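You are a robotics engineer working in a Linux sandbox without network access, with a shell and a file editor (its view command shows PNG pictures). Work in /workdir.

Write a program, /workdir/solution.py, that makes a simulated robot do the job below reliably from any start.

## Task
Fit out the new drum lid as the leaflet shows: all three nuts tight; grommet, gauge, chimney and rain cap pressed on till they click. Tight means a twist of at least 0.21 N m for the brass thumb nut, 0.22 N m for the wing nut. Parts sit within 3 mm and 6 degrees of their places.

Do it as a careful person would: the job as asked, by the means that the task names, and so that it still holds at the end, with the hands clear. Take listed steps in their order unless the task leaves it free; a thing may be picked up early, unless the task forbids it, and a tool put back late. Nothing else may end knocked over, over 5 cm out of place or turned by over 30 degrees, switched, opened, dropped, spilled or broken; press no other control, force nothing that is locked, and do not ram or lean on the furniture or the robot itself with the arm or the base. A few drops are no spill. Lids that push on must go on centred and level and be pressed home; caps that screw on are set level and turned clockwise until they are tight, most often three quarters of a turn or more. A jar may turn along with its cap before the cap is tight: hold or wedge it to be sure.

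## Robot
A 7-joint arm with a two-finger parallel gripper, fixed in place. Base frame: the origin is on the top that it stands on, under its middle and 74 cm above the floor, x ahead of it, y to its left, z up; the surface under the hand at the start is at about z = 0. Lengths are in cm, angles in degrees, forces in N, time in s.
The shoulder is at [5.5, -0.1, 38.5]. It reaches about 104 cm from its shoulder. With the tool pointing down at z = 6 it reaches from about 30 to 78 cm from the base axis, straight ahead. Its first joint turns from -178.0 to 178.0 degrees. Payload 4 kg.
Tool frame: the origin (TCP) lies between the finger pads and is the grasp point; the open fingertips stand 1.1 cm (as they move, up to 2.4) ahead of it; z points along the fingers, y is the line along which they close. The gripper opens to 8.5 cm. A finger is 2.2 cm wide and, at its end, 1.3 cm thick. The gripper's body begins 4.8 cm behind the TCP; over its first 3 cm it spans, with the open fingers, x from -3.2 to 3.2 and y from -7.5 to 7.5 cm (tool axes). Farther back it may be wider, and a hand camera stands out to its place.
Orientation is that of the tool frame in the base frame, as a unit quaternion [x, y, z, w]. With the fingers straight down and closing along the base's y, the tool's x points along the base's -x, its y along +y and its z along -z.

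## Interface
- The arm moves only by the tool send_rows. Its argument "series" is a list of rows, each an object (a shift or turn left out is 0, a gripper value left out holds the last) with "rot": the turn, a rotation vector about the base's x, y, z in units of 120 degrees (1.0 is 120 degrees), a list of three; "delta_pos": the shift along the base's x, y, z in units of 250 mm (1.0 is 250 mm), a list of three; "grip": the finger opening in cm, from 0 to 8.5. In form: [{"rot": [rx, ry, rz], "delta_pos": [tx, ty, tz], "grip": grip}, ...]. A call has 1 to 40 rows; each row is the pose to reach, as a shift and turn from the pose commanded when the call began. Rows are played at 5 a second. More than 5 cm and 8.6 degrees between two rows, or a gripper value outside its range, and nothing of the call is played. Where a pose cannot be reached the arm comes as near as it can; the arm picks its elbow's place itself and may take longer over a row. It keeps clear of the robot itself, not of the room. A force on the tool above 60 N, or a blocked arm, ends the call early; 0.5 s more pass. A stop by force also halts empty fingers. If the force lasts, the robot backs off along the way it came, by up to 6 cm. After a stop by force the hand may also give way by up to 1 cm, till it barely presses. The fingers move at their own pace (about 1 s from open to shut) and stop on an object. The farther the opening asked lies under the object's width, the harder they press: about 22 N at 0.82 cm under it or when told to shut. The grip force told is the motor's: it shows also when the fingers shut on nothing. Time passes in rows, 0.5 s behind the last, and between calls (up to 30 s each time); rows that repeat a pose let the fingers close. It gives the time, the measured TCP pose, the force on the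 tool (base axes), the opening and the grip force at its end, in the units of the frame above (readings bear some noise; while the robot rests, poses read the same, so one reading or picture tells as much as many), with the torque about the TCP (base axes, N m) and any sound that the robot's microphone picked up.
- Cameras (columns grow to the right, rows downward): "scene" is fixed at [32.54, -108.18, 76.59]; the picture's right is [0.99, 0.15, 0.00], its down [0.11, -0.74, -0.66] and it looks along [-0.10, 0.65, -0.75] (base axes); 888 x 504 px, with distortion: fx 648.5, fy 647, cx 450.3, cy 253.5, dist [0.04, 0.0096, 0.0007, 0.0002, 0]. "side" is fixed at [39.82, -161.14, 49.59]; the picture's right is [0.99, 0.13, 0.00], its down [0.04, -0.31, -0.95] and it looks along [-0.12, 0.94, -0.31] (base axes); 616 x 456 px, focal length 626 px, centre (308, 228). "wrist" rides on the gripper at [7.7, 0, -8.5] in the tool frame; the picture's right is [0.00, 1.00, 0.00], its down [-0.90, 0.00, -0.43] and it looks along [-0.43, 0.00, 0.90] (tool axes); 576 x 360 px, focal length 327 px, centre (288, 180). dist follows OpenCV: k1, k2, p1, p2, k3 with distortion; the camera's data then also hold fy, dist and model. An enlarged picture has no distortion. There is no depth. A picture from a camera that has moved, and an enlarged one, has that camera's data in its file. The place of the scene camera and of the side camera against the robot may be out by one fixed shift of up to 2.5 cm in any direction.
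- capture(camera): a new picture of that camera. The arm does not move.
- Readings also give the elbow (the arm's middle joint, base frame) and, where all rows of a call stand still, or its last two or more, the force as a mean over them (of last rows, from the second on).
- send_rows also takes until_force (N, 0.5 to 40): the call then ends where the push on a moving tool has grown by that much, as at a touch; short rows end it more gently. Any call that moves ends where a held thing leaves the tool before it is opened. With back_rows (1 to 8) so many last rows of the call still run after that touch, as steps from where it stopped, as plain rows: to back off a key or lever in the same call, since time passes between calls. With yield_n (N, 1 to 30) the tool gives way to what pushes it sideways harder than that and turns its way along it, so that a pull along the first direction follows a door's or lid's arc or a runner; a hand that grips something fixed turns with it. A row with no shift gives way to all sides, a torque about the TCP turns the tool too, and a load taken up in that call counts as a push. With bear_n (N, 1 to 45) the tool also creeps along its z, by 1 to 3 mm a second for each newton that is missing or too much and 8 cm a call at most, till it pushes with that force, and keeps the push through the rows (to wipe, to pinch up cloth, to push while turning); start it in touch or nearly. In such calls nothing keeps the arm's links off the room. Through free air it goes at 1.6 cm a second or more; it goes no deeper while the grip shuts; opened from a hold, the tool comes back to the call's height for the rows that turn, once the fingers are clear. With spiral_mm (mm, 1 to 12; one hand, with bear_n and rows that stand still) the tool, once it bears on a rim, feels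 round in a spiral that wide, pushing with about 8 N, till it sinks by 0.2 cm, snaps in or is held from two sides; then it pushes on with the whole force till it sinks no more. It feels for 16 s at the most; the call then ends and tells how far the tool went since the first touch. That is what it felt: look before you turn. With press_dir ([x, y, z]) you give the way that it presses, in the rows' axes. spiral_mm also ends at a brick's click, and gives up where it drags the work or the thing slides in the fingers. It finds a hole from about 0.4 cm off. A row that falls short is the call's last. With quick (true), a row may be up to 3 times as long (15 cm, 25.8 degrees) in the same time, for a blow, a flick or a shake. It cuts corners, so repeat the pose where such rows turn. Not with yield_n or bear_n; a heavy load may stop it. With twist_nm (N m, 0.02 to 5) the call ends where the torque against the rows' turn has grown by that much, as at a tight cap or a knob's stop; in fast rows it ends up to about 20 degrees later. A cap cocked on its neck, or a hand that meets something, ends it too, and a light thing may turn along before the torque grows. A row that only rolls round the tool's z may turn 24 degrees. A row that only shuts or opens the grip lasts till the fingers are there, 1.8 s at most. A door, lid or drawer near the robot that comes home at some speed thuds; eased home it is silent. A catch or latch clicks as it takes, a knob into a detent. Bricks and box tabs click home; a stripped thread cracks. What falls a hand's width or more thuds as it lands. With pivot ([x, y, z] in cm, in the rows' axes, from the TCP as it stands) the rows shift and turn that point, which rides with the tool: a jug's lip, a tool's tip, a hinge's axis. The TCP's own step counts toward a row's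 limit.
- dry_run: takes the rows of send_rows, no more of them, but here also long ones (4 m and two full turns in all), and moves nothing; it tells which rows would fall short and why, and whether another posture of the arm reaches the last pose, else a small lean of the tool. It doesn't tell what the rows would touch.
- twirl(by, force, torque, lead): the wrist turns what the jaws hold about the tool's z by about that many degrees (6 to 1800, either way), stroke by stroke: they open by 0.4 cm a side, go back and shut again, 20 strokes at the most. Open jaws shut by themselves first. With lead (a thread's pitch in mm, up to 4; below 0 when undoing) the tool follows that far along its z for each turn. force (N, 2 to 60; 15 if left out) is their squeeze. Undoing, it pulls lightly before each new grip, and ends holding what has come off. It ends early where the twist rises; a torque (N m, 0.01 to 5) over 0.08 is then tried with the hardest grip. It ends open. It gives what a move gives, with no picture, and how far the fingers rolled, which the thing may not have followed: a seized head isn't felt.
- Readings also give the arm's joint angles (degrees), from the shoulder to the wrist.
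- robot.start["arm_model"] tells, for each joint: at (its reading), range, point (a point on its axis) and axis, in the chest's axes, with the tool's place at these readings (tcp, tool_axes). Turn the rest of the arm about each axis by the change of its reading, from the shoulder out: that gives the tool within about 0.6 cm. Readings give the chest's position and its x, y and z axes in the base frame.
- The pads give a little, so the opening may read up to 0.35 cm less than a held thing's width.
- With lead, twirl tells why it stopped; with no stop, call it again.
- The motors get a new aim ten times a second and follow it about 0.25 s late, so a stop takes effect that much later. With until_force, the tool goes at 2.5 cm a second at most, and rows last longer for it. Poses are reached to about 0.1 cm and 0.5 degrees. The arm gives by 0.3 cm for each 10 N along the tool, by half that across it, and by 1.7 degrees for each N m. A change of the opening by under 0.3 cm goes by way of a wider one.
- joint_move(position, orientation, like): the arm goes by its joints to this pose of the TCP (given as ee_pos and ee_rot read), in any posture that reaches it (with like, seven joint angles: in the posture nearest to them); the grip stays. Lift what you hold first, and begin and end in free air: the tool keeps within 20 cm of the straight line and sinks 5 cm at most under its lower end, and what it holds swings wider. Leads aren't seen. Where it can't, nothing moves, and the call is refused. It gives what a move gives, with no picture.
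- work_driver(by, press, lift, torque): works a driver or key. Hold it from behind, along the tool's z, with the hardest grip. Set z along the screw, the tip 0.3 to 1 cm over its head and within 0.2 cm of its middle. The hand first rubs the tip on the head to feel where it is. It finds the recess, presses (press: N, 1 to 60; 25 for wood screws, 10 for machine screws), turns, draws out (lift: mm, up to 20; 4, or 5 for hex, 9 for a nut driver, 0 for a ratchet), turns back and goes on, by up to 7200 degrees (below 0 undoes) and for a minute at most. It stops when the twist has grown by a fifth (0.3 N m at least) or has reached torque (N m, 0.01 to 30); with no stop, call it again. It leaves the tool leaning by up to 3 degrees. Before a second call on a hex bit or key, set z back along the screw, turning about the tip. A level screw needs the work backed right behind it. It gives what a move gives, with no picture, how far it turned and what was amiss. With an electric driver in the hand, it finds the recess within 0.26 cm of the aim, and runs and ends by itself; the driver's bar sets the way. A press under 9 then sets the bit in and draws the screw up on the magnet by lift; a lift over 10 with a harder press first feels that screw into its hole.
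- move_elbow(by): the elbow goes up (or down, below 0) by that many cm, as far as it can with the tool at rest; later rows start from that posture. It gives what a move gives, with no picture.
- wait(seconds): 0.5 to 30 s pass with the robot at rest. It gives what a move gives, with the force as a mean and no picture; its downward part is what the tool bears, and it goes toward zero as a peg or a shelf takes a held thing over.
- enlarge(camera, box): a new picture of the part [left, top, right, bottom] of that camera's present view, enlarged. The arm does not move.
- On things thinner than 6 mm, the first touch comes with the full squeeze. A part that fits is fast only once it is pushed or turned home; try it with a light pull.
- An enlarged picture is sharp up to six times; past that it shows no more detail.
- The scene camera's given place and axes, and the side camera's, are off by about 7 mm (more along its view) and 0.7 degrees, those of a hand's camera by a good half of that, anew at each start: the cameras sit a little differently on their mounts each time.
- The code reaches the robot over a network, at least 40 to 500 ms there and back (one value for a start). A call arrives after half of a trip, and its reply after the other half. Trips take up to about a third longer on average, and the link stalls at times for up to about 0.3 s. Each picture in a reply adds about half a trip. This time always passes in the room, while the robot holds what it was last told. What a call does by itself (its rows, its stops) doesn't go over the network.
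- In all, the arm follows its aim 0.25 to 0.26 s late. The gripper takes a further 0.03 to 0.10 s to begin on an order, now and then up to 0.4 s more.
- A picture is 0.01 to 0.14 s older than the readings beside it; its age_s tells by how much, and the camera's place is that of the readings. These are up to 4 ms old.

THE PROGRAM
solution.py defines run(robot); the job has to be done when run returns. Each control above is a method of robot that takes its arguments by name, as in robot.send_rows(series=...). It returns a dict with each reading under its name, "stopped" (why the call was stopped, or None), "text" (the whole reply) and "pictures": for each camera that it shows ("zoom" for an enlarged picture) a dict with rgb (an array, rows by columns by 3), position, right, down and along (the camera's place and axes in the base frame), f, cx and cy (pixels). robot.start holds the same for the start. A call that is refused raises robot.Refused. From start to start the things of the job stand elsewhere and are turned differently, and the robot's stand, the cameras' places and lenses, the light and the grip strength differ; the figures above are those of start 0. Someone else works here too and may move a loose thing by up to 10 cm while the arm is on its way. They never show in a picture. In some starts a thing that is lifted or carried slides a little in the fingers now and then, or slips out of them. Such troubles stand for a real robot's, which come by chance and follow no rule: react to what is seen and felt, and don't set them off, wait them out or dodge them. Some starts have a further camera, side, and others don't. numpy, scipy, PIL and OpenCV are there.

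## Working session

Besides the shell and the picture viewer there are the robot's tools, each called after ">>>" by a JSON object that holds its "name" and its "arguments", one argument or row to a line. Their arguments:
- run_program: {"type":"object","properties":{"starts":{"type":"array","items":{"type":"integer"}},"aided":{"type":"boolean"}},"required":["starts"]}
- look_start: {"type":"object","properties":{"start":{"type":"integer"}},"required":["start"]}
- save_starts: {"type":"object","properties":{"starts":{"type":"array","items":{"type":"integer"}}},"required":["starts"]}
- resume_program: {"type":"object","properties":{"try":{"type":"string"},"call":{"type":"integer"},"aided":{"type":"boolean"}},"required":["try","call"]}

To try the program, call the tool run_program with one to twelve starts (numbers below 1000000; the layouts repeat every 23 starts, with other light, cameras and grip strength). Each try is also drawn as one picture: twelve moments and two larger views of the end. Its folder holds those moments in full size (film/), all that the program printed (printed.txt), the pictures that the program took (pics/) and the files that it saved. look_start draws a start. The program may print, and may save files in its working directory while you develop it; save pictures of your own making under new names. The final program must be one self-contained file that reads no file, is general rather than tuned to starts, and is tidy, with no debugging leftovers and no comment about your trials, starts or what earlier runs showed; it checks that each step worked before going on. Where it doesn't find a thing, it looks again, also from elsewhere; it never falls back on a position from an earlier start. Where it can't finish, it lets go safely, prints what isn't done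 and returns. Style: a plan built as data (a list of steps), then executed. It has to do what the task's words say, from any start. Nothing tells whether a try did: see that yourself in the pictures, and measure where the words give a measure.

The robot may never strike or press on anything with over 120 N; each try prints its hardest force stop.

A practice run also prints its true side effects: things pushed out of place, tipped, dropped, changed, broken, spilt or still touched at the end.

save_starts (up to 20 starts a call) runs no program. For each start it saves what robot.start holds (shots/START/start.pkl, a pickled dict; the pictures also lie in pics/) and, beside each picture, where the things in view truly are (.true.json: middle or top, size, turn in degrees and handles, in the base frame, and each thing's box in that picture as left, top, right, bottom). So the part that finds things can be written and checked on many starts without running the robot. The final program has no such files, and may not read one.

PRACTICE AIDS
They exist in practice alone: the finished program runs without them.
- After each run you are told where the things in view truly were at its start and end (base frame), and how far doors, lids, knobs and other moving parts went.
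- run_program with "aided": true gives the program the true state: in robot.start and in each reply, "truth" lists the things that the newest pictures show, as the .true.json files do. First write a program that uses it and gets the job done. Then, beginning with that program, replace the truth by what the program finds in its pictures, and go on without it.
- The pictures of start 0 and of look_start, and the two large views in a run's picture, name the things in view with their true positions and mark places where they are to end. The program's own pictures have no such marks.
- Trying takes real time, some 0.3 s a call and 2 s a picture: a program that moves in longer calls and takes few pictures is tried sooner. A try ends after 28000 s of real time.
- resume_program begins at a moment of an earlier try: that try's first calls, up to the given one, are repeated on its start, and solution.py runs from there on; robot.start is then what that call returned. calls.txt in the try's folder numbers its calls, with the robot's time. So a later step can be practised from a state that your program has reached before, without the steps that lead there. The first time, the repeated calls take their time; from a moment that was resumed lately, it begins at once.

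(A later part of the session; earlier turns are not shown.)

```bash
cd /workdir/dev && cat p3_vision.py
```

```text
# ------------------------------------------------------------------ vision

# Shares of a thing's outline that the pictures bear out.
PROMISING, CONVINCING, BEYOND_DOUBT = 0.28, 0.45, 0.55
# Hue range (degrees), saturation range and brightness range, the last against the picture's median.
COLOURS = {
    "black": ((-180, 180), (0.0, 0.35), (0.0, 0.9)),
    "steel": ((-180, 180), (0.0, 0.25), (0.0, 9.0)),
    "print": ((-180, 180), (0.0, 0.3), (0.7, 9.0)),
    "wood": ((15, 45), (0.25, 0.7), (0.7, 9.0)),
    "brown": ((-10, 24), (0.2, 0.8), (0.3, 1.5)),
    "brass": ((36, 70), (0.12, 1.0), (0.4, 9.0)),
    "copper": ((12, 34), (0.6, 1.0), (0.5, 9.0)),
    "blue": ((-170, -120), (0.35, 1.0), (0.2, 9.0)),
    "red": ((-15, 14), (0.5, 1.0), (0.4, 9.0)),
}


def sample(image, pixels):
    return cv2.remap(image, pixels.astype(np.float32), None, cv2.INTER_LINEAR)


class Camera:
    """What is learnt about a camera: how it sits on its mount, and its colour cast."""

    def __init__(self):
        self.mount, self.cast = np.zeros(6), np.ones(3, np.float32)


class View:
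    """One picture, with the hand's pose and opening if the fingers may show in it."""

    def __init__(self, picture, camera, hand=None):
        self.camera, self.hand, self.image = camera, hand, np.asarray(picture["rgb"], np.float32)
        axes = np.array([picture["right"], picture["down"], picture["along"]], float).T
        self.nominal = Pose(picture["position"], Rotation.from_matrix(axes).as_matrix())
        self.focal = np.array([picture["f"], picture.get("fy", picture["f"])], float)
        self.centre = np.array([picture["cx"], picture["cy"]], float) - 0.5
        self.barrel = np.array(picture.get("dist", [0, 0]), float)[:2]
        self.brightness = float(np.median(self.image.max(axis=2)))

    @property
    def pose(self):
        return self.nominal @ Pose(self.camera.mount[:3], turn(self.camera.mount[3:]))

    def project(self, points):
        local = self.pose.local(points)
        flat = local[..., :2] / np.maximum(local[..., 2:], 0.1)
        square = np.minimum((flat ** 2).sum(axis=-1, keepdims=True), 1.0)
        return flat * (1 + self.barrel[0] * square + self.barrel[1] * square ** 2) * self.focal + self.centre

    def pixel_size(self, points):
        return np.maximum(self.pose.local(points)[..., 2], 0.1) / self.focal[0]

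    def shows(self, points):
        """Which points lie within the picture and clear of the fingers."""
        pixels = self.project(points)
        seen = ((pixels > 3) & (pixels < np.array(self.image.shape[1::-1]) - 4)).all(axis=-1)
        if self.hand:
            tool, opening = self.hand
            eye, local = tool.local(self.pose.place), tool.local(points)
            for x in (-1.2, 0.0, 1.2):
                share = (eye[0] - x) / np.maximum(eye[0] - local[..., 0], 1e-6)
                _, y, z = np.moveaxis(eye + share[..., None] * (local - eye), -1, 0)
                seen &= (share > 1) | (z > fingertip(opening) + 0.1) | (abs(y) < opening / 2 - 0.05)
        return seen

    def normals(self, points, directions):
        along = unit(self.project(points + 0.01 * directions) - self.project(points))
        return np.stack([-along[:, 1], along[:, 0]], axis=1)

    def coloured(self, rgb, colour):
        """Which of the picture's values have the named colour."""
        hue, saturation, value = np.moveaxis(cv2.cvtColor(rgb / self.camera.cast, cv2.COLOR_RGB2HSV), -1, 0)
        levels = zip((wrap(hue), saturation, value / self.brightness), COLOURS[colour])
        return np.all([(low <= level) & (level <= high) for level, (low, high) in levels], axis=0)

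    def colouring(self, body):
        """The share of the body's area that has its colour."""
        specks = body.pose(body.shape.specks)
        seen = self.shows(specks)
        tinted = self.coloured(sample(self.image, self.project(specks)[None]), body.shape.colour)[0]
        return float((tinted & seen).sum() / max(1, seen.sum()))

    def match(self, body, window, others):
        """For each visible edge point: the point, its normal, the edge found near it and that edge's strength."""
        points, directions = body.outline(self.pose.place, others)
        seen = self.shows(points)
        points, directions = points[seen], directions[seen]
        pixels, normals = self.project(points), self.normals(points, directions)
        if len(points) == 0:
            return points, normals, pixels, np.zeros(0)
        step = np.maximum(window / self.pixel_size(points), 2.0)[:, None] / 8
        across = pixels[:, None] + (step * np.arange(-14, 15))[..., None] * normals[:, None]
        along = (np.maximum(step, 0.7) * normals[:, ::-1] * [1, -1])[:, None]
        strip = np.mean([sample(self.image, across + k * along) for k in (-2, -1, 0, 1, 2)], axis=0)
        blur = max(1.2, 0.6 / float(np.median(step)))
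        slope = ndimage.gaussian_filter1d(strip, blur, axis=1, order=1)
        contrast = length(slope) * blur * 1.45 / (strip.mean(axis=(1, 2))[:, None] + 30)
        before, here, after = contrast[:, 5:-7], contrast[:, 6:-6], contrast[:, 7:-5]
        strength = np.where((here >= before) & (here > after), here ** 2 / (here ** 2 + 0.05 ** 2), 0.0)
        best = (strength * np.exp(-(np.arange(-8, 9) / 8) ** 2)).argmax(axis=1)
        before, here, after, strength = (a[np.arange(len(best)), best] for a in (before, here, after, strength))
        offset = best - 8 + np.clip((before - after) / (2 * (before - 2 * here + after) - 1e-9), -1, 1)
        return points, normals, pixels + offset[:, None] * step * normals, strength


class Patch:
    """A square of a view, laid level: per cell an edge's doubled direction and whether a colour is present."""

    def __init__(self, view, colour, centre, half, grain):
        self.eye, self.z = view.pose.place, centre[2]
        self.grain, self.corner = max(grain, 0.8 * float(view.pixel_size(centre))), centre[:2] - half
        x, y = np.meshgrid(*(low + np.arange(0, 2 * half, self.grain) for low in self.corner))
        points = np.dstack([x, y, np.full_like(x, self.z)])
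        image = sample(cv2.GaussianBlur(view.image, (0, 0), 0.5 * self.grain / view.pixel_size(centre)),
                       view.project(points))
        dx, dy = (cv2.Sobel(np.log(image + 30), -1, *order) / 8 for order in ((1, 0), (0, 1)))
        xx, yy, xy = ((a * b).mean(axis=2) for a, b in ((dx, dx), (dy, dy), (dx, dy)))
        edges = np.dstack([xx - yy, 2 * xy]) / (xx + yy + 0.035 ** 2)[..., None]
        present = view.coloured(image, colour)
        if colour == "print":
            present = 3.0 * present * ndimage.gaussian_filter(length(edges), 3)
        maps = np.dstack([edges, present]) * view.shows(points)[..., None]
        self.maps = cv2.GaussianBlur(maps.astype(np.float32), (0, 0), 0.8)

    def cells(self, points):
        share = (self.eye[2] - self.z) / np.maximum(self.eye[2] - points[..., 2:], 1.0)
        return (self.eye[:2] + (points - self.eye)[..., :2] * share - self.corner) / self.grain

    def blank(self, body):
        """Wipe out the cells in which a known body shows."""
        hull = cv2.convexHull(np.round(self.cells(body.skin())).astype(np.int32))
        cv2.fillConvexPoly(self.maps, hull, (0, 0, 0))
        cv2.polylines(self.maps, [hull], True, (0, 0, 0), 3)

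    def stencil(self, body):
        """The cells in which the body should show, and what each of their channels counts."""
        points, directions = body.outline(self.eye)
        u, v = unit(self.cells(points + 0.01 * directions) - self.cells(points)).T
        specks = body.pose(body.shape.specks)
        weights = np.vstack([np.stack([v * v - u * u, -2 * u * v, 0 * u], axis=1) / (len(points) + 20),
                             np.tile([0, 0, 0.3 / len(specks)], (len(specks), 1))])
        return self.cells(np.vstack([points, specks])), weights

    def score(self, body):
        cells, weights = self.stencil(body)
        return float((sample(self.maps, cells[None])[0] * weights).sum())

    def slide(self, body, reach):
        """Slide the body level by up to reach cm. Gives the best score and the body there."""
        cells, weights = self.stencil(body)
        cells = np.round(cells).astype(int)
        stride = self.grain * (self.eye[2] - body.middle[2]) / (self.eye[2] - self.z)
        margin, low, size = int(np.ceil(reach / stride)), cells.min(axis=0), np.ptp(cells, axis=0) + 1
        template = np.zeros((size[1], size[0], 3), np.float32)
        np.add.at(template, tuple((cells - low).T[::-1]), weights)
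        window = cv2.warpAffine(self.maps, np.float32([[1, 0, margin - low[0]], [0, 1, margin - low[1]]]),
                                tuple(int(n) for n in size + 2 * margin), flags=cv2.INTER_NEAREST)
        _, score, _, spot = cv2.minMaxLoc(cv2.matchTemplate(window, template, cv2.TM_CCORR))
        return score, body.at(body.pose.shifted(at_height((np.array(spot) - margin) * stride, 0)))


def refine(views, body, leeway, others=(), frame=np.eye(3), windows=(0.3, 0.2, 0.12, 0.08, 0.06), mount_leeway=None):
    """Fit the body's pose to the edges in the views. Gives the share of its outline that is borne out, and the body.

    leeway tells how far it may shift along and turn about the frame's axes. With mount_leeway
    the camera's seat on its mount is fitted as well.
    """
    camera, pivot = views[0].camera, body.middle
    mount = camera.mount.copy()
    spread = np.array([*leeway, *(mount_leeway or [0] * 6)], float)
    free = np.flatnonzero(spread)

    def placed(state):
        change = np.zeros(12)
        change[free] = state * spread[free]
        camera.mount = mount + change[6:]
        return body.pose.turned(frame @ change[3:6], pivot).shifted(frame @ change[:3])

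    def misses(state):
        motion = placed(state) @ matched.inverse()
        return np.concatenate([((view.project(motion(points)) - found) * normals).sum(axis=1)
                               for view, (points, normals, found, _) in zip(views, matches)])

    state = np.zeros(len(free))
    for window in windows:
        matched = placed(state)
        matches = [view.match(body.at(matched), window, others) for view in views]
        strength = np.concatenate([match[3] for match in matches])
        if len(strength) < 12:
            return 0.0, body
        size = np.concatenate([view.pixel_size(match[0]) for view, match in zip(views, matches)])
        noise = np.hypot(0.3, 0.015 / size)
        for _ in range(3):
            miss = misses(state)
            slopes = np.stack([misses(state + 1e-4 * e) - miss for e in np.eye(len(state))], axis=1) * 1e4
            tolerance = np.maximum(noise, window / 4 / size)
            weight = strength / (1 + (miss / tolerance) ** 2) / noise ** 2 * min(1.0, 40 * len(views) / len(miss))
            state = state - np.linalg.solve((slopes.T * weight) @ slopes + np.eye(len(state)),
                                            slopes.T @ (weight * miss) + state)
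    quality = np.mean(strength * np.exp(-0.5 * (misses(state) / (1.5 * noise)) ** 2))
    return float(quality), body.at(placed(state))


def resting(shape, axes, support):
    """The shape turned to the axes, with its middle over the support point and its lowest point level with it."""
    lowest = (shape.skin @ axes[2]).min()
    return Body(shape, Pose(support - at_height(axes @ shape.middle, lowest), axes))


def upright_postures(shape):
    step, period = np.clip(60 / shape.size, 5, 20), {DISC: 90, GAUGE: 0}.get(shape, shape.period)
    return [spin(angle) for angle in np.arange(0, period or 1, step)]


def any_postures(shape):
    """The ways a part may stand or, after a fall, lie."""
    upright = upright_postures(shape)
    if shape is BAR:
        return [axes @ pitch(slope) @ turn([roll, 0, 0])
                for axes in upright for slope, roll in [*product((-14, 0, 14), (0, 45, 90, 135)), (90, 0)]]
    twists = {WING_NUT: (0, 60, 90, 120), DISC: (0, 22, 45, 68)}.get(shape, (0,))
    tilts = (20, 40, 65, 90) if shape.reversible else (20, 40, 65, 90, 112, 135, 160, 180)
    return upright + [spin(heading) @ pitch(tilt) @ spin(twist) for tilt in tilts for twist in twists
                      for heading in np.linspace(0, 360, 1 + int(20 * np.sin(np.radians(tilt))), endpoint=False)]


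def scan(view, shape, postures, centre, radius, grain, ground=None, known=()):
    """The likeliest places and postures of the shape resting within the radius of the centre, best first."""
    patch = Patch(view, shape.colour, centre + UP * min(shape.high[2], 5.0), radius + shape.size, grain)
    for body in known:
        if body.shape not in (LID, BOARD):
            patch.blank(body)
    height = view.pose.place[2] - centre[2]
    count = int(np.ceil(radius / max(2.0, 3 * grain * height / shape.high[2], 0.25 * shape.size)))
    offsets = (2 * np.arange(count) + 1 - count) * radius / count
    anchors = np.array([centre + [x, y, 0] for x in offsets for y in offsets])
    if ground:
        anchors[:, 2] = ground.height(anchors)
    finds = [patch.slide(resting(shape, axes, anchor), radius / count + grain)
             for anchor in anchors if view.shows(anchor) or count < 3 for axes in postures]
    finds = spread_out(finds, 60, 60 if count < 3 else 15)
    return [body for _, body in ranked([patch.slide(body, 4 * grain) for _, body in finds])]


def ranked(finds):
    return sorted(finds, key=lambda find: -find[0])


def spread_out(finds, count, each):
    """So many of the best finds, with no more than each of them at one place."""
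    kept = []
    for score, body in ranked(finds):
        if sum(length(body.middle - other.middle) < min(0.7 * body.shape.size, 4.0) for _, other in kept) < each:
            kept.append((score, body))
        if len(kept) == count:
            break
    return kept


def promising(finds):
    """The bodies of the best two places among the finds, as far as they deserve a close look."""
    return [body for quality, body in spread_out(finds, 2, 1) if quality > PROMISING]


def alike(a, b):
    """Whether two poses of a shape are nearly the same."""
    return (length(a.middle - b.middle) < 0.3 * a.shape.size
            and angle_between(a.pose.axes[:, 2], b.pose.axes[:, 2]) < 15
            and (a.shape not in (BAR, WING_NUT) or abs(a.pose.axes[:, 0] @ b.pose.axes[:, 0]) > 0.96))


def credit(views, body, others):
    """How much a fit counts: less for a body that is largely hidden or of the wrong colour, nothing for a known one."""
    if any(shape is body.shape and length(pose(shape.middle) - body.middle) < 1.0
           for other in others for shape, pose in other.pieces()):
        return 0.0
    shown = max(view.shows(body.outline(view.pose.place, others)[0]).sum() / len(body.outline(view.pose.place)[0])
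                for view in views)
    face = Body(DIAL, body.pose) if body.shape is GAUGE and body.pose.tilt < 30 else body
    tinted = max(view.colouring(face) for view in views)
    return min(1.0, shown / 0.75) ** 2 * min(1.0, 0.3 + 3 * tinted)


def polish(views, body, others, window):
    """Fit a body whose pose is roughly known. One that is about level is taken as level unless that fits worse."""
    windows, twist = np.geomspace(window, 0.06, 6), 10 if body.shape.period else 0
    fits = [refine(views, body, [0.6, 0.6, 0.6, 10, 10, twist], others, body.pose.axes, windows)]
    start = min(body, fits[0][1], key=lambda body: abs(wrap(body.pose.tilt, 180)))
    if abs(wrap(start.pose.tilt, 180)) < 25:
        level = start.at(start.pose.levelled(start.middle))
        quality, level = refine(views, level, [0.6, 0.6, 0.6, 0, 0, twist], others, windows=windows)
        fits.append((1.1 * quality, level))
    return ranked([(quality * credit(views, fit, others), fit) for quality, fit in fits])[0]


def pin_down(views, guesses, ground, others, grain, keep, each):
    """Settle the height of the guesses, which stem from the first view. Fit the best few to both and rank them."""
    eye, raised, tried = views[0].pose.place, [], []
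    for guess in guesses:
        if len(tried) == 5 * keep or any(alike(guess, earlier) for earlier in tried):
            continue
        tried.append(guess)
        first, second = (Patch(view, guess.shape.colour, guess.middle, guess.shape.size + 3, grain) for view in views)
        ray, floor = (eye - guess.middle) / (eye - guess.middle)[2], guess.lowest[2]
        along = [guess.at(guess.pose.shifted(ray * rise)) for rise in np.arange(-floor, max(6.0 - floor, 2.0), 0.3)]
        score, body = ranked([(second.score(body) - 0.005 * length(body.middle - guess.middle), body)
                              for body in [guess, *along] if body is guess or not ground.buries(body)])[0]
        raised.append((score + first.score(body), body))
    fits = [polish(views, body, others, 4 * grain) for _, body in spread_out(raised, keep, each)]
    return ranked([(0.0 if ground.buries(body) else quality, body) for quality, body in fits])


def seek(views, shape, postures, centre, radius, ground, others, keep, hunches=()):
    """Scan one view and, if nothing convincing turns up there, the other. Gives the fitted finds, best first."""
    finds, grain = [], np.clip(0.035 * shape.size, 0.1, 0.2) if len(postures) > 50 else 0.1
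    for pair in (views, views[::-1]):
        guesses = scan(pair[0], shape, postures, centre, radius, grain, ground, others)
        finds = ranked(finds + pin_down(pair, [*hunches, *guesses], ground, others, 0.1, keep, 3))
        if finds[0][0] > CONVINCING:
            break
    return finds


def orient(views, body):
    """Turn a round body about its axis till its marks agree best with the views."""
    patches = [Patch(view, body.shape.colour, body.middle, body.shape.size, 0.04) for view in views]
    twins = [body.at(body.pose.spun(angle)) for angle in range(0, 360, 3)]
    return max(twins, key=lambda twin: sum(patch.score(twin) for patch in patches))


def place_tab(views, disc):
    """Tell by its tab how the disc is turned; if no tab shows, it lies upside down."""
    faces = [disc.pose, disc.pose.flipped(0.3)]
    poses = [face.spun(angle) for face in faces if face.tilt < 110 for angle in (0, 90, 180, 270)]
    quality, tab = ranked([refine(views, Body(TAB, pose), [0.02] * 3 + [0] * 3, [disc.at(pose)], windows=(0.1, 0.06))
                           for pose in poses])[0]
    return disc.at(tab.pose if quality > 0.14 else max(faces, key=lambda face: face.tilt))


def place_stem(views, body):
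    """Tell by its stem which way up the body is; if no stem shows, it is underneath, given the room for it."""
    stem, head, feigned = STEMS[body.shape]

    def support(twin):
        if twin.lowest[2] < -1.0:
            return 0.0
        quality = refine(views, Body(stem, twin.pose), [0.05] * 3 + [0] * 3, [twin], windows=(0.15, 0.1, 0.06))[0]
        return max(quality, feigned if twin.pose.tilt < 50 else 0.0)
    return max(body, body.at(body.pose.flipped(2 * head)), key=support)


def place_mouth(views, cap):
    """A cap that lies open side up has much the same outline as an upright one, but its mouth shows."""
    overturned = cap.at(cap.pose.levelled(cap.middle)).overturned()
    twins = [cap.at(overturned.turned(at_height(lean, 0), cap.middle)) for lean in around(22, range(0, 360, 60))]
    quality, twin = ranked([polish(views, twin, (), 0.4) for twin in twins])[0]
    return twin if quality > CONVINCING and twin.pose.tilt > 90 > cap.pose.tilt else cap


def recognise(views, guess, others):
    """Polish a guess and, where its outline leaves that open, find out which way up it is and how it is turned."""
    quality, body = polish(views, guess, others, 0.4)
    closer_looks = {DISC: [place_tab], GAUGE: [place_stem, orient], WING_NUT: [orient], THUMB_NUT: [place_stem],
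                    GROMMET: [place_stem], RAIN_CAP: [place_mouth]}
    for closer_look in closer_looks.get(body.shape, ()) if quality > 0.2 else ():
        again, body = polish(views, closer_look(views, body), others, 0.15)
        quality = max(quality, again)
    return quality, body
```

```bash
cd /workdir/dev && cat p4_arm.py
```

```text
# ------------------------------------------------------------------ the arm

WIDE_OPEN = 8.5
NO_LOAD = np.zeros((0, 3))


def cuboids(boxes, step):
    """Points on the faces of boxes, given by their x, y and z ranges, and of their mirror images across y = 0."""
    faces = []
    for box in boxes:
        ticks = [np.linspace(low, high, int((high - low) / step) + 2) for low, high in box]
        for k in range(3):
            faces.append(np.stack(np.meshgrid(*ticks[:k], box[k], *ticks[k + 1:]), axis=-1).reshape(-1, 3))
    return np.vstack([*faces, np.vstack(faces) * [1, -1, 1]])


@lru_cache
def hand_model(opening):
    """Points on the fingers, and on the linkage, palm, camera and wrist, in the tool frame."""
    tip, inner = fingertip(opening), opening / 2
    fingers = cuboids([((-1.1, 1.1), (inner, inner + 1.3), (tip - 2.0, tip)),
                       ((-1.1, 1.1), (inner, inner + 2.2), (tip - 4.5, tip - 2.0))], 0.4)
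    bulk = cuboids([((-2.0, 2.0), (0, max(inner + 3.5, 6.0)), (-4.8, tip - 4.5)),
                    ((-3.2, 3.2), (0, 7.5), (-7.8, -4.8)),
                    ((-4.7, 9.5), (0, 4.7), (-12.0, -7.3)),
                    ((-4.7, 4.7), (0, 4.7), (-36.0, -12.0))], 1.5)
    return fingers, bulk


class Relief:
    """How high things stand over each spot of the table, with their outlines grown by a little, more or much."""
    CELL, COUNT = 0.2, 700

    def __init__(self, bodies):
        self.corner = bodies[0].pose.place[:2] - self.CELL * self.COUNT / 2
        heights = np.zeros((self.COUNT, self.COUNT), np.float32)
        for body in bodies:
            skin = body.skin()
            np.maximum.at(heights, self.cells(skin), skin[:, 2].astype(np.float32))
        self.maps = [cv2.dilate(heights, cv2.getStructuringElement(cv2.MORPH_ELLIPSE, (n, n))) for n in (3, 11, 27)]

    def cells(self, points):
        return tuple(np.clip((points[..., :2] - self.corner) / self.CELL, 0, self.COUNT - 1).astype(int).T)

    def height(self, points, growth=0):
        return self.maps[growth][self.cells(points)]

    def gap(self, points, growth=0):
        return float((points[:, 2] - self.height(points, growth)).min())

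    def room(self, points):
        """For points at one height, how far it is from each to where the surface is at another."""
        return self.CELL * ndimage.distance_transform_edt(abs(self.maps[0] - points[0, 2]) < 0.1)[self.cells(points)]

    def buries(self, body):
        specks = body.pose(body.shape.specks)
        return np.mean(specks[:, 2] < self.height(specks) - 0.3) > 0.3

    def clearances(self, tool, opening):
        """How much lower the fingers, and the rest of the hand, could go without touching."""
        fingers, bulk = hand_model(opening)
        return self.gap(tool(fingers)), self.gap(tool(bulk), 1) - 0.4

    def headroom(self, tool, opening, load=NO_LOAD):
        """How far the hand has to rise before it may travel."""
        return max(0.0, 2.0 - self.gap(tool(np.vstack([*hand_model(opening), load])), 2))


class Arm:
    """Moves, forces and pictures. pose is the tool's pose as measured, aim the one last commanded."""

    def __init__(self, robot):
        self.robot, self.state = robot, dict(robot.start)
        self.clicks = 0          # joints heard to snap shut, less those heard to pop open
        self.holding, self.load, self.empty_below = False, NO_LOAD, 0.0
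        model, chest = robot.start["arm_model"], robot.start["chest position"]
        _, self.shoulder, _, elbow, _, wrist, _ = np.add(model["point"], chest)
        self.links = length(np.diff([self.shoulder, elbow, wrist, np.add(model["tcp"], chest)], axis=0))
        self.camera = Camera()
        self.sight = View(robot.start["pictures"]["wrist"], self.camera)
        self.eye, self.aim = self.pose.inverse() @ self.sight.nominal, self.pose

    @property
    def pose(self):
        return Pose(self.state["ee_pos"], Rotation.from_quat(self.state["ee_rot"]).as_matrix())

    @property
    def opening(self):
        return float(np.clip(round(self.state["grip_width"], 1), 0.0, WIDE_OPEN))

    @property
    def clicked(self):
        return self.clicks > 0

    def azimuth(self, point):
        return bearing(point - self.shoulder)

    def posture(self, tool):
        """With the elbow up: the wrist's distance from the shoulder, and its twist, bend and roll."""
        upper, fore, hand = self.links
        wrist = tool.place - hand * tool.axes[:, 2] - self.shoulder
        span, side = length(wrist), unit(np.cross(UP, wrist))
        along = np.clip((upper ** 2 + span ** 2 - fore ** 2) / (2 * span), -upper, upper)
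        forearm = unit(wrist) * (span - along) - np.cross(unit(wrist), side) * np.sqrt(upper ** 2 - along ** 2)
        hinge = unit(np.cross(forearm, tool.axes[:, 2]))
        roll = bearing([-hinge @ tool.axes[:, 1], hinge @ tool.axes[:, 0]])
        return span, angle_between(hinge, side), angle_between(forearm, tool.axes[:, 2]), roll

    def strain(self, tool):
        """How awkward a pose is for the arm; infinite if it is out of reach."""
        span, twist, bend, roll = self.posture(tool)
        if not 26.3 < span < 71.5 or twist > 110 or not 4 < bend < 110 or abs(roll) > 150:
            return np.inf
        excess = [(29 - span) / 2, (span - 69.5) / 2, (twist - 70) / 30, (18 - bend) / 10, (bend - 95) / 10,
                  (abs(roll) - 90) / 40]
        return float(np.maximum(excess, 0).sum())

    def act(self, control, **arguments):
        """Use a control. Gives the reason why it stopped, if it did."""
        try:
            reply = getattr(self.robot, control)(**arguments)
        except self.robot.Refused as refusal:
            raise Trouble(f"a move was refused: {refusal}") from refusal
        self.state.update(reply)
        heard = str(reply.get("heard", ""))
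        self.clicks += heard.count("snap") - heard.count("pop")
        self.aim, stopped = self.pose, reply["stopped"] or ""
        if self.holding and ("left the tool" in stopped or self.opening < self.empty_below):
            self.holding, self.load = False, NO_LOAD
            raise Trouble("the part slipped out of the fingers")
        if any("out of reach" in key for key in reply):
            raise Trouble("a pose was out of reach")
        return stopped

    def follow(self, poses, grip=None, **limit):
        """Go through the poses. Tells whether the limit on force or twist ended the move."""
        for first in range(0, len(poses), 40):
            batch = poses[first:first + 40]
            rows = [{"delta_pos": ((pose.place - self.aim.place) / 25).tolist(),
                     "rot": (rotvec_of(pose.axes @ self.aim.axes.T) / 120).tolist(),
                     **({} if grip is None else {"grip": float(grip)})} for pose in batch]
            stopped = self.act("send_rows", series=rows, **limit)
            if stopped and not limit:
                raise Trouble(f"the arm was stopped: {stopped}")
            if stopped:
                return True
            self.aim = batch[-1].blended(self.pose, 0.25)
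        return False

    def move(self, goal, step=3.0, grip=None):
        self.follow([*self.aim.towards(goal, step), goal], grip)

    def settle(self, goal):
        """Move to a near pose and correct what is left over."""
        for _ in range(4):
            self.move(goal, 1.0)
            if length((self.pose.place - goal.place)[:2]) < 0.06:
                return

    def feel(self, goal, step, force):
        """Move straight to the goal or to a touch. Tells whether it was a touch."""
        way = unit(goal.place - self.aim.place)
        touched = self.follow([*self.aim.towards(goal, step), goal], until_force=force)
        if touched:
            self.aim = goal.shifted(way * ((self.pose.place - goal.place) @ way))
        return touched

    def twist(self, angle, step, torque=None):
        """Roll the hand clockwise about its own axis. Tells whether the twist rose by the torque."""
        start, count = self.aim, int(np.ceil(abs(angle) / step))
        poses = [start.spun(angle * k / count) for k in range(1, count + 1)]
        stopped = self.follow(poses, **({"twist_nm": torque} if torque else {}))
        if stopped:
            self.aim = Pose(start.place, self.pose.axes)
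        return stopped

    def force(self):
        self.follow([self.aim] * 3)
        return np.array(self.state["mean force"])

    @property
    def torque(self):
        """The torque with which the hand twists clockwise."""
        return -float(self.pose.axes[:, 2] @ self.state["wrist_torque"])

    def grip(self, opening):
        self.holding, self.load = False, NO_LOAD
        self.follow([self.aim] * 2, grip=min(opening, WIDE_OPEN))

    def hold(self, load):
        """Note that the fingers hold something, given as points in the tool frame."""
        self.holding, self.load, self.empty_below = True, load, min(0.5, self.opening / 3)

    def route(self, start, goal):
        """Poses from start to goal along which the wrist stays within its range of roll."""
        ends = []
        for pose, roll in ((start, self.state["joint angles"][6]), (goal, self.posture(goal)[3])):
            lean = swing(-UP, pose.axes[:, 2])
            yaw = bearing(turn(-lean) @ pose.axes[:, 0]) - self.azimuth(pose.place)
            ends.append([*pose.place, *lean, roll + wrap(yaw - roll)])
        change = np.diff(ends, axis=0)[0]
        count = int(max(length(change[:3]) / 2.9, (length(change[3:6]) + abs(change[6]) + length(change[:2])) / 7)) + 2
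        return [Pose(state[:3], turn(state[3:6]) @ tool_axes(state[6] + self.azimuth(state[:3])))
                for state in np.linspace(*ends, count)]

    def travel(self, goal, relief, grip=None):
        """Rise, cross over everything that is in the way and come down to the goal."""
        poses, openings = self.route(self.aim, goal), {self.opening, self.opening if grip is None else grip}
        heights = np.array([pose.place[2] + max(relief.headroom(pose, opening, self.load) for opening in openings)
                            for pose in poses])
        heights = np.minimum(np.maximum.accumulate(heights), np.maximum.accumulate(heights[::-1])[::-1])
        index = np.arange(len(poses))
        heights = (heights - 2.5 * abs(index - index[:, None])).max(axis=1)
        way = [Pose(at_height(pose.place, z), pose.axes) for pose, z in zip(poses, heights)]
        if heights[0] > self.aim.place[2] + 0.3:
            self.follow(self.aim.towards(way[0], 3.0))
        way = [self.aim, *way[1:], way[-1], goal]
        self.follow([*(pose for a, b in zip(way, way[1:]) for pose in a.towards(b, 4.0)), goal], grip)

    def picture(self, point=None, half=0.0):
        """The hand camera's view, or an enlarged view that reaches half cm each way from the point."""
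        if point is None:
            picture = self.robot.capture(camera="wrist")["pictures"]["wrist"]
        else:
            self.sight.nominal = self.pose @ self.eye
            size = np.array(self.sight.image.shape[1::-1], float)
            span = size * np.clip(2 * half / self.sight.pixel_size(point) / size[1], 1 / 6, 1.0)
            corner = np.clip(self.sight.project(point) - span / 2, 0, size - span)
            box = [int(v) for v in (*corner, *(corner + span))]
            picture = self.robot.enlarge(camera="wrist", box=box)["pictures"]["zoom"]
        return View(picture, self.camera, (self.pose, self.opening))
```

```bash
cd /workdir/dev && head -c 29000 p5_job.py
```

```text
# ------------------------------------------------------------------ the workbench

# How far behind the leaflet's middle the hand may go; beyond that is the wall.
WALL = 7.0
# How far from there the wrist has to be for the elbow to swing freely.
ELBOW_ROOM = 20.0
# Where in the picture a point is to show, as the tangents of its angles to the right and downwards.
CENTRED, CLOSE_UP, OVERVIEW = [(0, 0)], [(-0.2, 0), (0.2, 0)], [(-0.14, -0.12), (0.14, -0.12)]
PLAINEST_FIRST = [RAIN_CAP, BAR, DISC, GAUGE, GROMMET, THUMB_NUT, WASHER, CHIMNEY, WING_NUT, SPACER]


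class Bench:
    """What is known of the things on the table, and the ways to look at them."""

    def __init__(self, arm):
        self.arm, self.lid, self.board, self.leaflet = arm, None, None, None
        self.holders, self.loose, self.leaflet_margin = [], [], 2.0

    def bodies(self, but=None):
        return [self.lid, *(part for part in self.loose if part is not but and part.pose)]

    def scenery(self, but=None):
        return [*self.bodies(but), self.board, self.leaflet]

    def relief(self, but=None):
        margin = self.leaflet.at(self.leaflet.pose @ Pose([0, -self.leaflet_margin, 0]))
        return Relief([*self.scenery(but), *self.holders, margin])

    def ground(self):
        return Relief([Body(LID_BLANK, self.lid.pose), self.board])

    def fit(self, part, seat):
        """From now on the part belongs to the lid."""
        self.loose.remove(part)
        part.pose = Pose(seat, spin(part.pose.yaw - self.lid.pose.yaw))
        self.lid.fitted.append(part)

    def unfit(self):
        """The part fitted last is loose again."""
        part = self.lid.fitted.pop()
        part.pose = self.lid.pose @ part.pose
        self.loose.append(part)
        return part

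    def near_wall(self, tool):
        return self.leaflet.pose.local(tool(hand_model(WIDE_OPEN)[1]))[:, 1].max() > WALL

    def crowding(self, tool):
        """By how much the wrist is too near the wall."""
        return max(0.0, self.leaflet.pose.local(tool(-self.arm.links[2] * UP))[1] + ELBOW_ROOM - WALL)

    def stances(self, point, distance, relief, spots, heading):
        """The handiest tool poses from which the camera sees the point at these spots of its picture."""
        options = []
        for yaw in range(-60, 61, 20):
            for lean in range(-25, 46, 5):
                axes = tool_axes(self.arm.azimuth(point) + heading + yaw, lean)
                poses = [Pose(point - axes @ self.arm.eye(np.array([*spot, 1]) * distance), axes) for spot in spots]
                cost = abs(yaw) / 40 + abs(lean - 12) / 30 + max(self.arm.strain(pose) for pose in poses)
                options.append((cost, poses))
        for cost, poses in sorted(options, key=lambda option: option[0]):
            if cost < np.inf and not any(relief.headroom(pose, WIDE_OPEN, self.arm.load) or self.near_wall(pose)
                                         for pose in poses):
                return poses
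        if distance < 50:
            return self.stances(point, distance + 5, relief, spots, heading)
        raise NoRoom("there is no room to look from")

    def look(self, point, distance, spots, half=None, heading=0.0):
        """A view of the point for each of the spots, enlarged if half is given."""
        relief, views = self.relief(), []
        poses = self.stances(point, distance, relief, spots, heading)
        for pose in sorted(poses, key=lambda pose: length(pose.place - self.arm.pose.place)):
            self.arm.travel(pose, relief, None if self.arm.holding else WIDE_OPEN)
            views.append(self.arm.picture(point, half) if half else self.arm.picture())
        return views

    def survey(self, shapes):
        """Get the lay of the table from the scene camera, then measure it with the hand camera."""
        scene = View(self.arm.robot.start["pictures"]["scene"], Camera())
        for _ in range(3):
            self.lid = scan(scene, LID_BLANK, [np.eye(3)], at_height(self.arm.pose.place, 0), 60, 0.5)[0]
            hint = self.lid.pose.place
            self.board = scan(scene, BOARD, upright_postures(BOARD), hint, 45, 0.5)[0]
            self.leaflet = scan(scene, LEAFLET, upright_postures(LEAFLET)[::2], hint, 45, 0.7)[0]
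            if self.find_lid():
                break
            scene = View(self.arm.robot.capture(camera="scene")["pictures"]["scene"], Camera())
        else:
            raise Impasse("the lid was not found")
        views = self.calibrate()
        for body in (self.board, self.leaflet):
            body.pose = body.pose.shifted(self.lid.pose.place - hint)
        overview = self.look(self.board.middle, 43, OVERVIEW)
        self.measure_leaflet(views + overview)
        self.take_stock(shapes, overview)

    def find_lid(self):
        """Look for the lid from well above where it is thought to be. Tells whether it was found."""
        centre = at_height(self.lid.pose.place, 0)
        view, = self.look(centre + UP * LID_TOP, 33, CENTRED)
        lid = Body(LID)
        lid.fitted = self.lid.fitted
        patch = Patch(view, LID.colour, centre + UP * LID_TOP, 32, 0.2)
        score, lid = ranked([patch.slide(lid.at(Pose(centre, spin(yaw))), 13) for yaw in range(0, 360, 3)])[0]
        if score > 0.4:
            self.lid = refine([view], lid, [1, 1, 0, 0, 0, 3], windows=(1.0, 0.6, 0.3, 0.2))[1]
        return score > 0.4

    def calibrate(self):
        """Learn the hand camera's seat and colour cast from views of the lid. Gives the views."""
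        top = self.lid.pose(UP * LID_TOP)
        views = [self.look(top, distance, CENTRED, heading=heading)[0]
                 for heading, distance in ((0, 33), (-70, 33), (0, 21), (70, 33))]
        self.lid = refine(views, self.lid, [1, 1, 0.03, 0, 0, 3], mount_leeway=[0.5] * 6,
                          windows=(1.0, 0.7, 0.5, 0.3, 0.2, 0.12, 0.1))[1]
        paint = views[0].project(self.lid.pose(ring(11.5, LID_TOP)[:, :3]))
        grey = np.median(sample(views[0].image, paint[None])[0], axis=0)
        self.arm.camera.cast = (grey / grey.mean()).astype(np.float32)
        return views

    def measure_leaflet(self, views):
        """Fit the leaflet's edges; if that succeeds, the hand may go closer to it."""
        guesses = [self.leaflet.at(self.leaflet.pose @ Pose([x, y, 0], spin(yaw)))
                   for x, y, yaw in product((-3, 0, 3), (-2, 0, 2), (-3, 3))]
        quality, leaflet = ranked([refine(views, guess, [2, 2, 0, 0, 0, 4], windows=(2.0, 1.4, 1.0, 0.6, 0.3, 0.2))
                                   for guess in guesses])[0]
        if quality > CONVINCING:
            self.leaflet, self.leaflet_margin = leaflet, 0.4

    def take_stock(self, shapes, views):
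        """Find the board and the parts on it, with a closer look for any part that is not plain to see."""
        board = scan(views[0], BOARD, upright_postures(BOARD), self.board.pose.place, 8, 0.3)[0]
        self.board = refine(views, board, [1, 1, 0, 0, 0, 3], windows=(1.0, 0.6, 0.3, 0.15))[1]
        for shape in sorted(shapes, key=PLAINEST_FIRST.index):
            finds = seek(views, shape, upright_postures(shape), self.board.pose(UP * 1.5), 20,
                         self.ground(), self.bodies(), 5)
            quality, part = finds[0]
            if quality < BEYOND_DOUBT:
                part = Body(shape)
                with suppress(Impasse):
                    self.locate(part, promising(finds))
            self.loose.append(part)
            if part.pose and shape in HOLDERS and part.pose.place[2] > 0.8 and part.pose.tilt < 10:
                self.holders.append(Body(HOLDERS[shape], part.pose.levelled(part.middle)))

    def follow_lid(self, views, others=()):
        """Bring the lid's pose up to date. Tells whether the views bear it out."""
        quality, lid = refine(views, self.lid, [0.4, 0.4, 0.03, 0, 0, 2], others,
                              windows=(0.6, 0.4, 0.25, 0.15, 0.1, 0.07))
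        if quality > 0.35:
            self.lid.pose = Pose(at_height(lid.pose.place, self.lid.pose.place[2]), lid.pose.axes)
        return quality > 0.35

    def examine(self, guess, others, heading):
        """Fit a guess to close views, trying other postures if in doubt. Gives the quality, the body and the views."""
        shape, ground = guess.shape, self.ground()
        views = self.look(guess.middle, max(22.0, 1.8 * shape.size), CLOSE_UP, 0.6 * shape.size + 1.5, heading)
        quality, found = recognise(views, guess, others)
        if quality < BEYOND_DOUBT:
            foot = at_height(guess.middle, guess.lowest[2])
            grain = max(0.06, 0.015 * shape.size)
            guesses = scan(views[0], shape, any_postures(shape), foot, 2.0, grain, known=others)
            rival = pin_down(views, guesses, ground, others, grain, 6, 6)[0][1]
            quality, found = ranked([(quality, found), recognise(views, rival, others)])[0]
        if shape.reversible and found.pose.axes[:, 2] @ guess.pose.axes[:, 2] < 0:
            found.pose = found.overturned()
        taken = any(length(found.middle - other.middle) < 1.0 for other in others[1:])
        return 0.0 if taken or ground.buries(found) else quality, found, views

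    def inspect(self, part, guess):
        """Look closely at a guess, if need be from more sides. If it is the part, note its pose and give the views."""
        for heading in (0, 70, -70):
            quality, guess, views = self.examine(guess, self.bodies(but=part), heading)
            if quality > CONVINCING:
                skin = guess.skin()
                sunk = (self.ground().height(skin) - skin[:, 2])[skin[:, 2] < guess.lowest[2] + 0.1]
                part.pose = guess.pose.raised(sunk[sunk < 0.35].max(initial=0.0))
                return views
            if quality < CONVINCING - 0.1:
                break
        return None

    def locate(self, part, guesses=(), hunches=()):
        """Measure where the part is; if it is not where it was, seek it. Gives close views."""
        last = part.middle if part.pose else self.board.middle
        if part.pose and self.relief(but=part).gap(part.skin(), 1) < 1.5:
            guesses = [part.at(part.pose)]
        for guess in chain(guesses, self.search(part, last, [part.at(pose) for pose in hunches])):
            with suppress(NoRoom):
                views = self.inspect(part, guess)
                if views:
                    return views
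        raise Impasse("the part was not found")

    def search(self, part, last, hunches):
        """Look around where the part was last, then in ever wider circles. Yields guesses that deserve a close look."""
        part.pose, ground = None, self.ground()
        middle = (self.lid.middle + self.board.middle) / 2
        places = sorted([self.lid.middle, middle, self.board.middle], key=lambda place: length(place - last))
        outskirts = self.leaflet.pose.local([at_height(place, 0) for place in around(28, range(0, 360, 45), middle)])
        outskirts[:, 1] = np.minimum(outskirts[:, 1], -10.0)
        places += sorted(self.leaflet.pose(outskirts), key=lambda place: length(place - last))
        for place, distance, radius in [(last, 34, 14), *((place, 40, 17) for place in places)]:
            centre, finds = at_height(place, ground.height(place)), []
            with suppress(NoRoom):
                finds = seek(self.look(centre, distance, OVERVIEW), part.shape, any_postures(part.shape), centre,
                             radius, ground, self.scenery(), 6, hunches)
            yield from promising(finds)
            if place is last and hunches and length((hunches[-1].middle - last)[:2]) < radius:
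                yield hunches[-1]


# ------------------------------------------------------------------ grasps

@dataclass(frozen=True)
class Grip:
    """Where the pads take a part: its width there, the height on its axis, and how far the tips may go past that."""
    width: float
    height: float
    depth: float
    cost: float = 0.0
    headings: tuple = ()


GRIPS = {
    SPACER: [Grip(1.8, 1.4, 0.3), Grip(1.8, 2.0, 0.3, 2.0)],
    BAR: [Grip(2.6, 0.8, 0.6, 0.0, (0, 180))],
    THUMB_NUT: [Grip(2.85, 0.95, 0.6)],
    DISC: [Grip(7.4, 0.15, 0.35)],
    WASHER: [Grip(2.2, 0.2, 0.35)],
    WING_NUT: [Grip(1.45, 0.8, 0.6, 0.0, (0, 180)), Grip(3.8, 1.45, 0.7, 1.0, (90, 270))],
    GROMMET: [Grip(2.6, 1.4, 0.4), Grip(2.6, 1.65, 0.3, 2.0)],
    GAUGE: [Grip(4.6, 5.5, 0.7), Grip(0.36, 2.8, 0.6, 2.0)],
    CHIMNEY: [Grip(4.4, 5.0, 1.2), Grip(4.4, 2.5, 1.2, 4.0)],
    RAIN_CAP: [Grip(5.6, 2.3, 1.5)],
}
# The tilts at which a part may be let go: it stays so, or it falls upright.
RESTING_TILTS = {SPACER: (0, 25, 90), BAR: (0, 45, 90), THUMB_NUT: (0, 30, 90), DISC: (0, 35, 68), WASHER: (0, 40),
                 WING_NUT: (0, 20, 32, 90), GROMMET: (49, 90), GAUGE: (66, 90), CHIMNEY: (0, 20, 90),
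                 RAIN_CAP: (0, 30, 90)}
LEANS = [0, *(sign * lean for lean in (4, 8, 12, 16, 20, 25, *range(30, 180, 6)) for sign in (-1, 1)), 180]
STEEPEST_SLANT = 52
GAPE = 1.4


@dataclass
class Grasp:
    """A way to take a part that lies at a pose: hand is the tool's pose in the part's frame.

    A pinch takes the part anyhow, only to move it to where there is more room.
    """
    pose: Pose
    hand: Pose
    grip: Grip
    cost: float
    pinch: bool
    shallow: bool = False

    @property
    def opening(self):
        return min(self.grip.width + GAPE, WIDE_OPEN)

    def variants(self):
        """The same grasp going more or less deep, with the middle of the pads or with their sides."""
        return [replace(self, hand=self.hand @ Pose([slide, 0, self.grip.depth * share]),
                        cost=self.cost + 3 * (1 - share) + 3 * abs(slide) + 25 * (self.pinch and bite < 0.2),
                        shallow=share < 1 and bite < 0.3)
                for slide in (0.0, -0.75, 0.75) for share in (1.0, 0.7, 0.4, 0.15)
                for bite in [self.grip.depth * share]]


def slant(axes):
    return math.degrees(math.acos(min(1.0, max(-1.0, -axes[2, 2]))))


class Planner:
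    """Chooses how to take a part so that it can also be put where it is wanted."""

    def __init__(self, bench, part, tried):
        self.arm, self.bench, self.part, self.tried = bench.arm, bench, part, tried
        self.relief, self.emptied, self.efforts = bench.relief(), bench.relief(but=part), {}
        self.grasps = sorted([*self.square_grasps(), *self.pinches()], key=lambda grasp: grasp.cost)

    def grasp(self, pose, anchor, axes, grip, cost, pinch=False):
        """A grasp with the fingertips at the anchor. Each earlier attempt with the fingers there adds to its cost."""
        hand = Pose(anchor - axes[:, 2] * fingertip(grip.width), axes)
        tool = pose @ hand
        repeats = sum(length(tool.place - other.place) < 2.5 and abs(tool.axes[:, 1] @ other.axes[:, 1]) > 0.9
                      for other in self.tried)
        cost += grip.cost + self.arm.strain(tool) + slant(tool.axes) / 15 + 3 * repeats
        return Grasp(pose, hand, grip, cost, pinch)

    def square_grasps(self):
        """Grasps across the part's axis, in which the pads line it up."""
        shape, poses = self.part.shape, [self.part.pose]
        if self.part.reversible:
            poses.append(self.part.overturned())
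        for pose, grip in product(poses, GRIPS[shape]):
            level = bearing(pose.axes[2]) if 2 < pose.tilt < 178 else 0.0
            for heading, lean in product(grip.headings or level + np.arange(0, 360, 15), LEANS):
                axes = tool_axes(heading, lean)
                slope = abs(pose.axes[2] @ axes[:, 1])
                if slant(pose.axes @ axes) < STEEPEST_SLANT and slope < 0.45:
                    yield self.grasp(pose, UP * grip.height, axes, grip, 5 * slope)

    def pinches(self):
        """Grasps from all sides; best are those in which the pads meet the part opposite each other."""
        pose, skin = self.part.pose, self.part.skin()
        first = bearing(pose.axes[:, 0 if self.part.shape is BAR else 2])
        for heading in first + np.arange(0, 360, 22.5):
            frame = Pose(self.part.middle, spin(heading))
            band = frame.local(skin)
            band = band[abs(band[:, 0]) < 1.1]
            ends = [band[side * band[:, 1] > (side * band[:, 1]).max() - 0.05].mean(axis=0) for side in (-1, 1)]
            skew, width, _ = abs(ends[1] - ends[0])
            anchor = pose.local(frame(at_height(np.mean(ends, axis=0), min(end[2] for end in ends))))
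            grip = Grip(width, 0.0, min(0.4 * np.ptp(band[:, 2]), 1.2), 6.0)
            for lean in range(-48, 49, 8) if width < WIDE_OPEN - 1.2 and skew < 0.6 * width else ():
                yield self.grasp(pose, anchor, pose.axes.T @ tool_axes(heading, lean), grip, 30 * skew / width, True)

    def effort(self, grasp, pose, relief, slack=0.0):
        """What it costs to have the hand on the part at this pose and to rise from there; infinite if it cannot be.

        The fingers may land up to slack too early, where the part can fall the rest of the way,
        and as a last resort a little earlier still.
        """
        tool = pose @ grasp.hand
        key = (relief, slack, grasp.opening, *np.rint(50 * np.append(tool.place, tool.axes)))
        if key not in self.efforts:
            fingers, bulk = np.minimum(relief.clearances(tool, grasp.opening),
                                       self.emptied.clearances(tool, grasp.grip.width)) + 0.05
            self.efforts[key] = np.inf
            if fingers > -slack - 0.3 and bulk > -min(slack, 0.3):
                rise = self.emptied.headroom(tool, grasp.opening, grasp.hand.local(self.part.shape.specks))
                strain = max(self.arm.strain(tool), self.arm.strain(tool.raised(rise + 1.0)))
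                drop = 4 * max(0.0, -0.3 - fingers) + 120 * (fingers < -slack)
                self.efforts[key] = strain + drop + self.bench.crowding(tool)
        return self.efforts[key]

    def best(self, targets, slack, limit):
        """The cheapest pair of a grasp and one of the (extra cost, pose) targets offered for it, or None."""
        best = None
        for approach in self.grasps:
            offers = []
            for extra, pose in targets(approach) if approach.cost < limit else ():
                steepness = slant(pose.axes @ approach.hand.axes)
                if steepness < STEEPEST_SLANT:
                    turning = length((pose.axes - approach.pose.axes).ravel())
                    offers.append((extra + steepness / 15 + 0.53 * turning, pose))
            for grasp in approach.variants() if offers else ():
                for extra, pose in offers:
                    cost = grasp.cost + extra
                    if cost < limit:
                        cost += self.effort(grasp, grasp.pose, self.relief) / 2
                    if cost < limit:
                        cost += self.effort(grasp, pose, self.emptied, slack)
                    if cost < limit:
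                        best, limit = (grasp, pose), cost
        return best

    def direct(self, goal, turns, slack, limit):
        """Straight to the goal, turned about its axis by one of the (extra cost, angle) turns."""
        targets = [(extra, goal.spun(angle)) for extra, angle in turns]
        return self.best(lambda grasp: () if grasp.pinch else targets, slack, limit)

    def free_spots(self):
        """The spots of the board with the most room around them."""
        grid = self.bench.board.pose([(x, y, 1.0) for x in range(-11, 12) for y in range(-13, 14)])
        spots = []
        for room, spot in ranked(zip(self.relief.room(grid), grid)):
            if room > self.part.shape.size / 2 + 0.6 and all(length(spot - other) > 3.5 for other in spots):
                spots.append(spot)
        return spots[:5]

    def stations(self):
        """Where the part may be put down and which way its top may point, with the cost of a steep grasp from there."""
        if self.part.shape is BAR:
            return [(0.0, holder.pose.place, holder.pose.yaw + side)
                    for holder in self.bench.holders if holder.shape is HOLDERS[BAR] for side in range(0, 360, 90)]
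        stations = []
        for spot, side in product(self.free_spots(), range(90, 271, 45)):
            top = self.arm.azimuth(spot) + side
            axes = tool_axes(top + 180, 45)
            tool = Pose(spot + UP * 1.3 - 2.2 * axes[:, 2], axes)
            blocked = min(self.emptied.clearances(tool, min(self.part.shape.size + GAPE, 6.0))) < 0
            stations.append((8.0 if blocked else min(self.arm.strain(tool), 8.0), spot, top))
        return stations

    @cached_property
    def layover(self):
        """To a free spot on the board, as upright as can be and else so that it is easy to take again."""
        shape, stations = self.part.shape, self.stations()

        def targets(grasp):
            jaws = grasp.hand.axes[:, 1]
            hinge = bearing(jaws if abs(jaws[2]) < 0.2 else np.cross(grasp.pose.axes[2], UP))
            tilted = [pitch(sign * tilt) @ spin(90 - hinge) for tilt in RESTING_TILTS[shape] for sign in (-1, 1)]
            for axes in [grasp.pose.axes, *tilted]:
                tilt = Pose(axes=axes).tilt
                facing = bearing(axes[:, 2] if 5 < tilt < 175 else -(axes @ grasp.hand.axes)[:, 0])
                for cost, spot, top in stations if slant(axes @ grasp.hand.axes) < STEEPEST_SLANT else ():
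                    yield tilt / 4 + cost * (tilt > 45), resting(shape, spin(top - facing) @ axes, spot).pose
        return self.best(targets, 1.0, np.inf)
```

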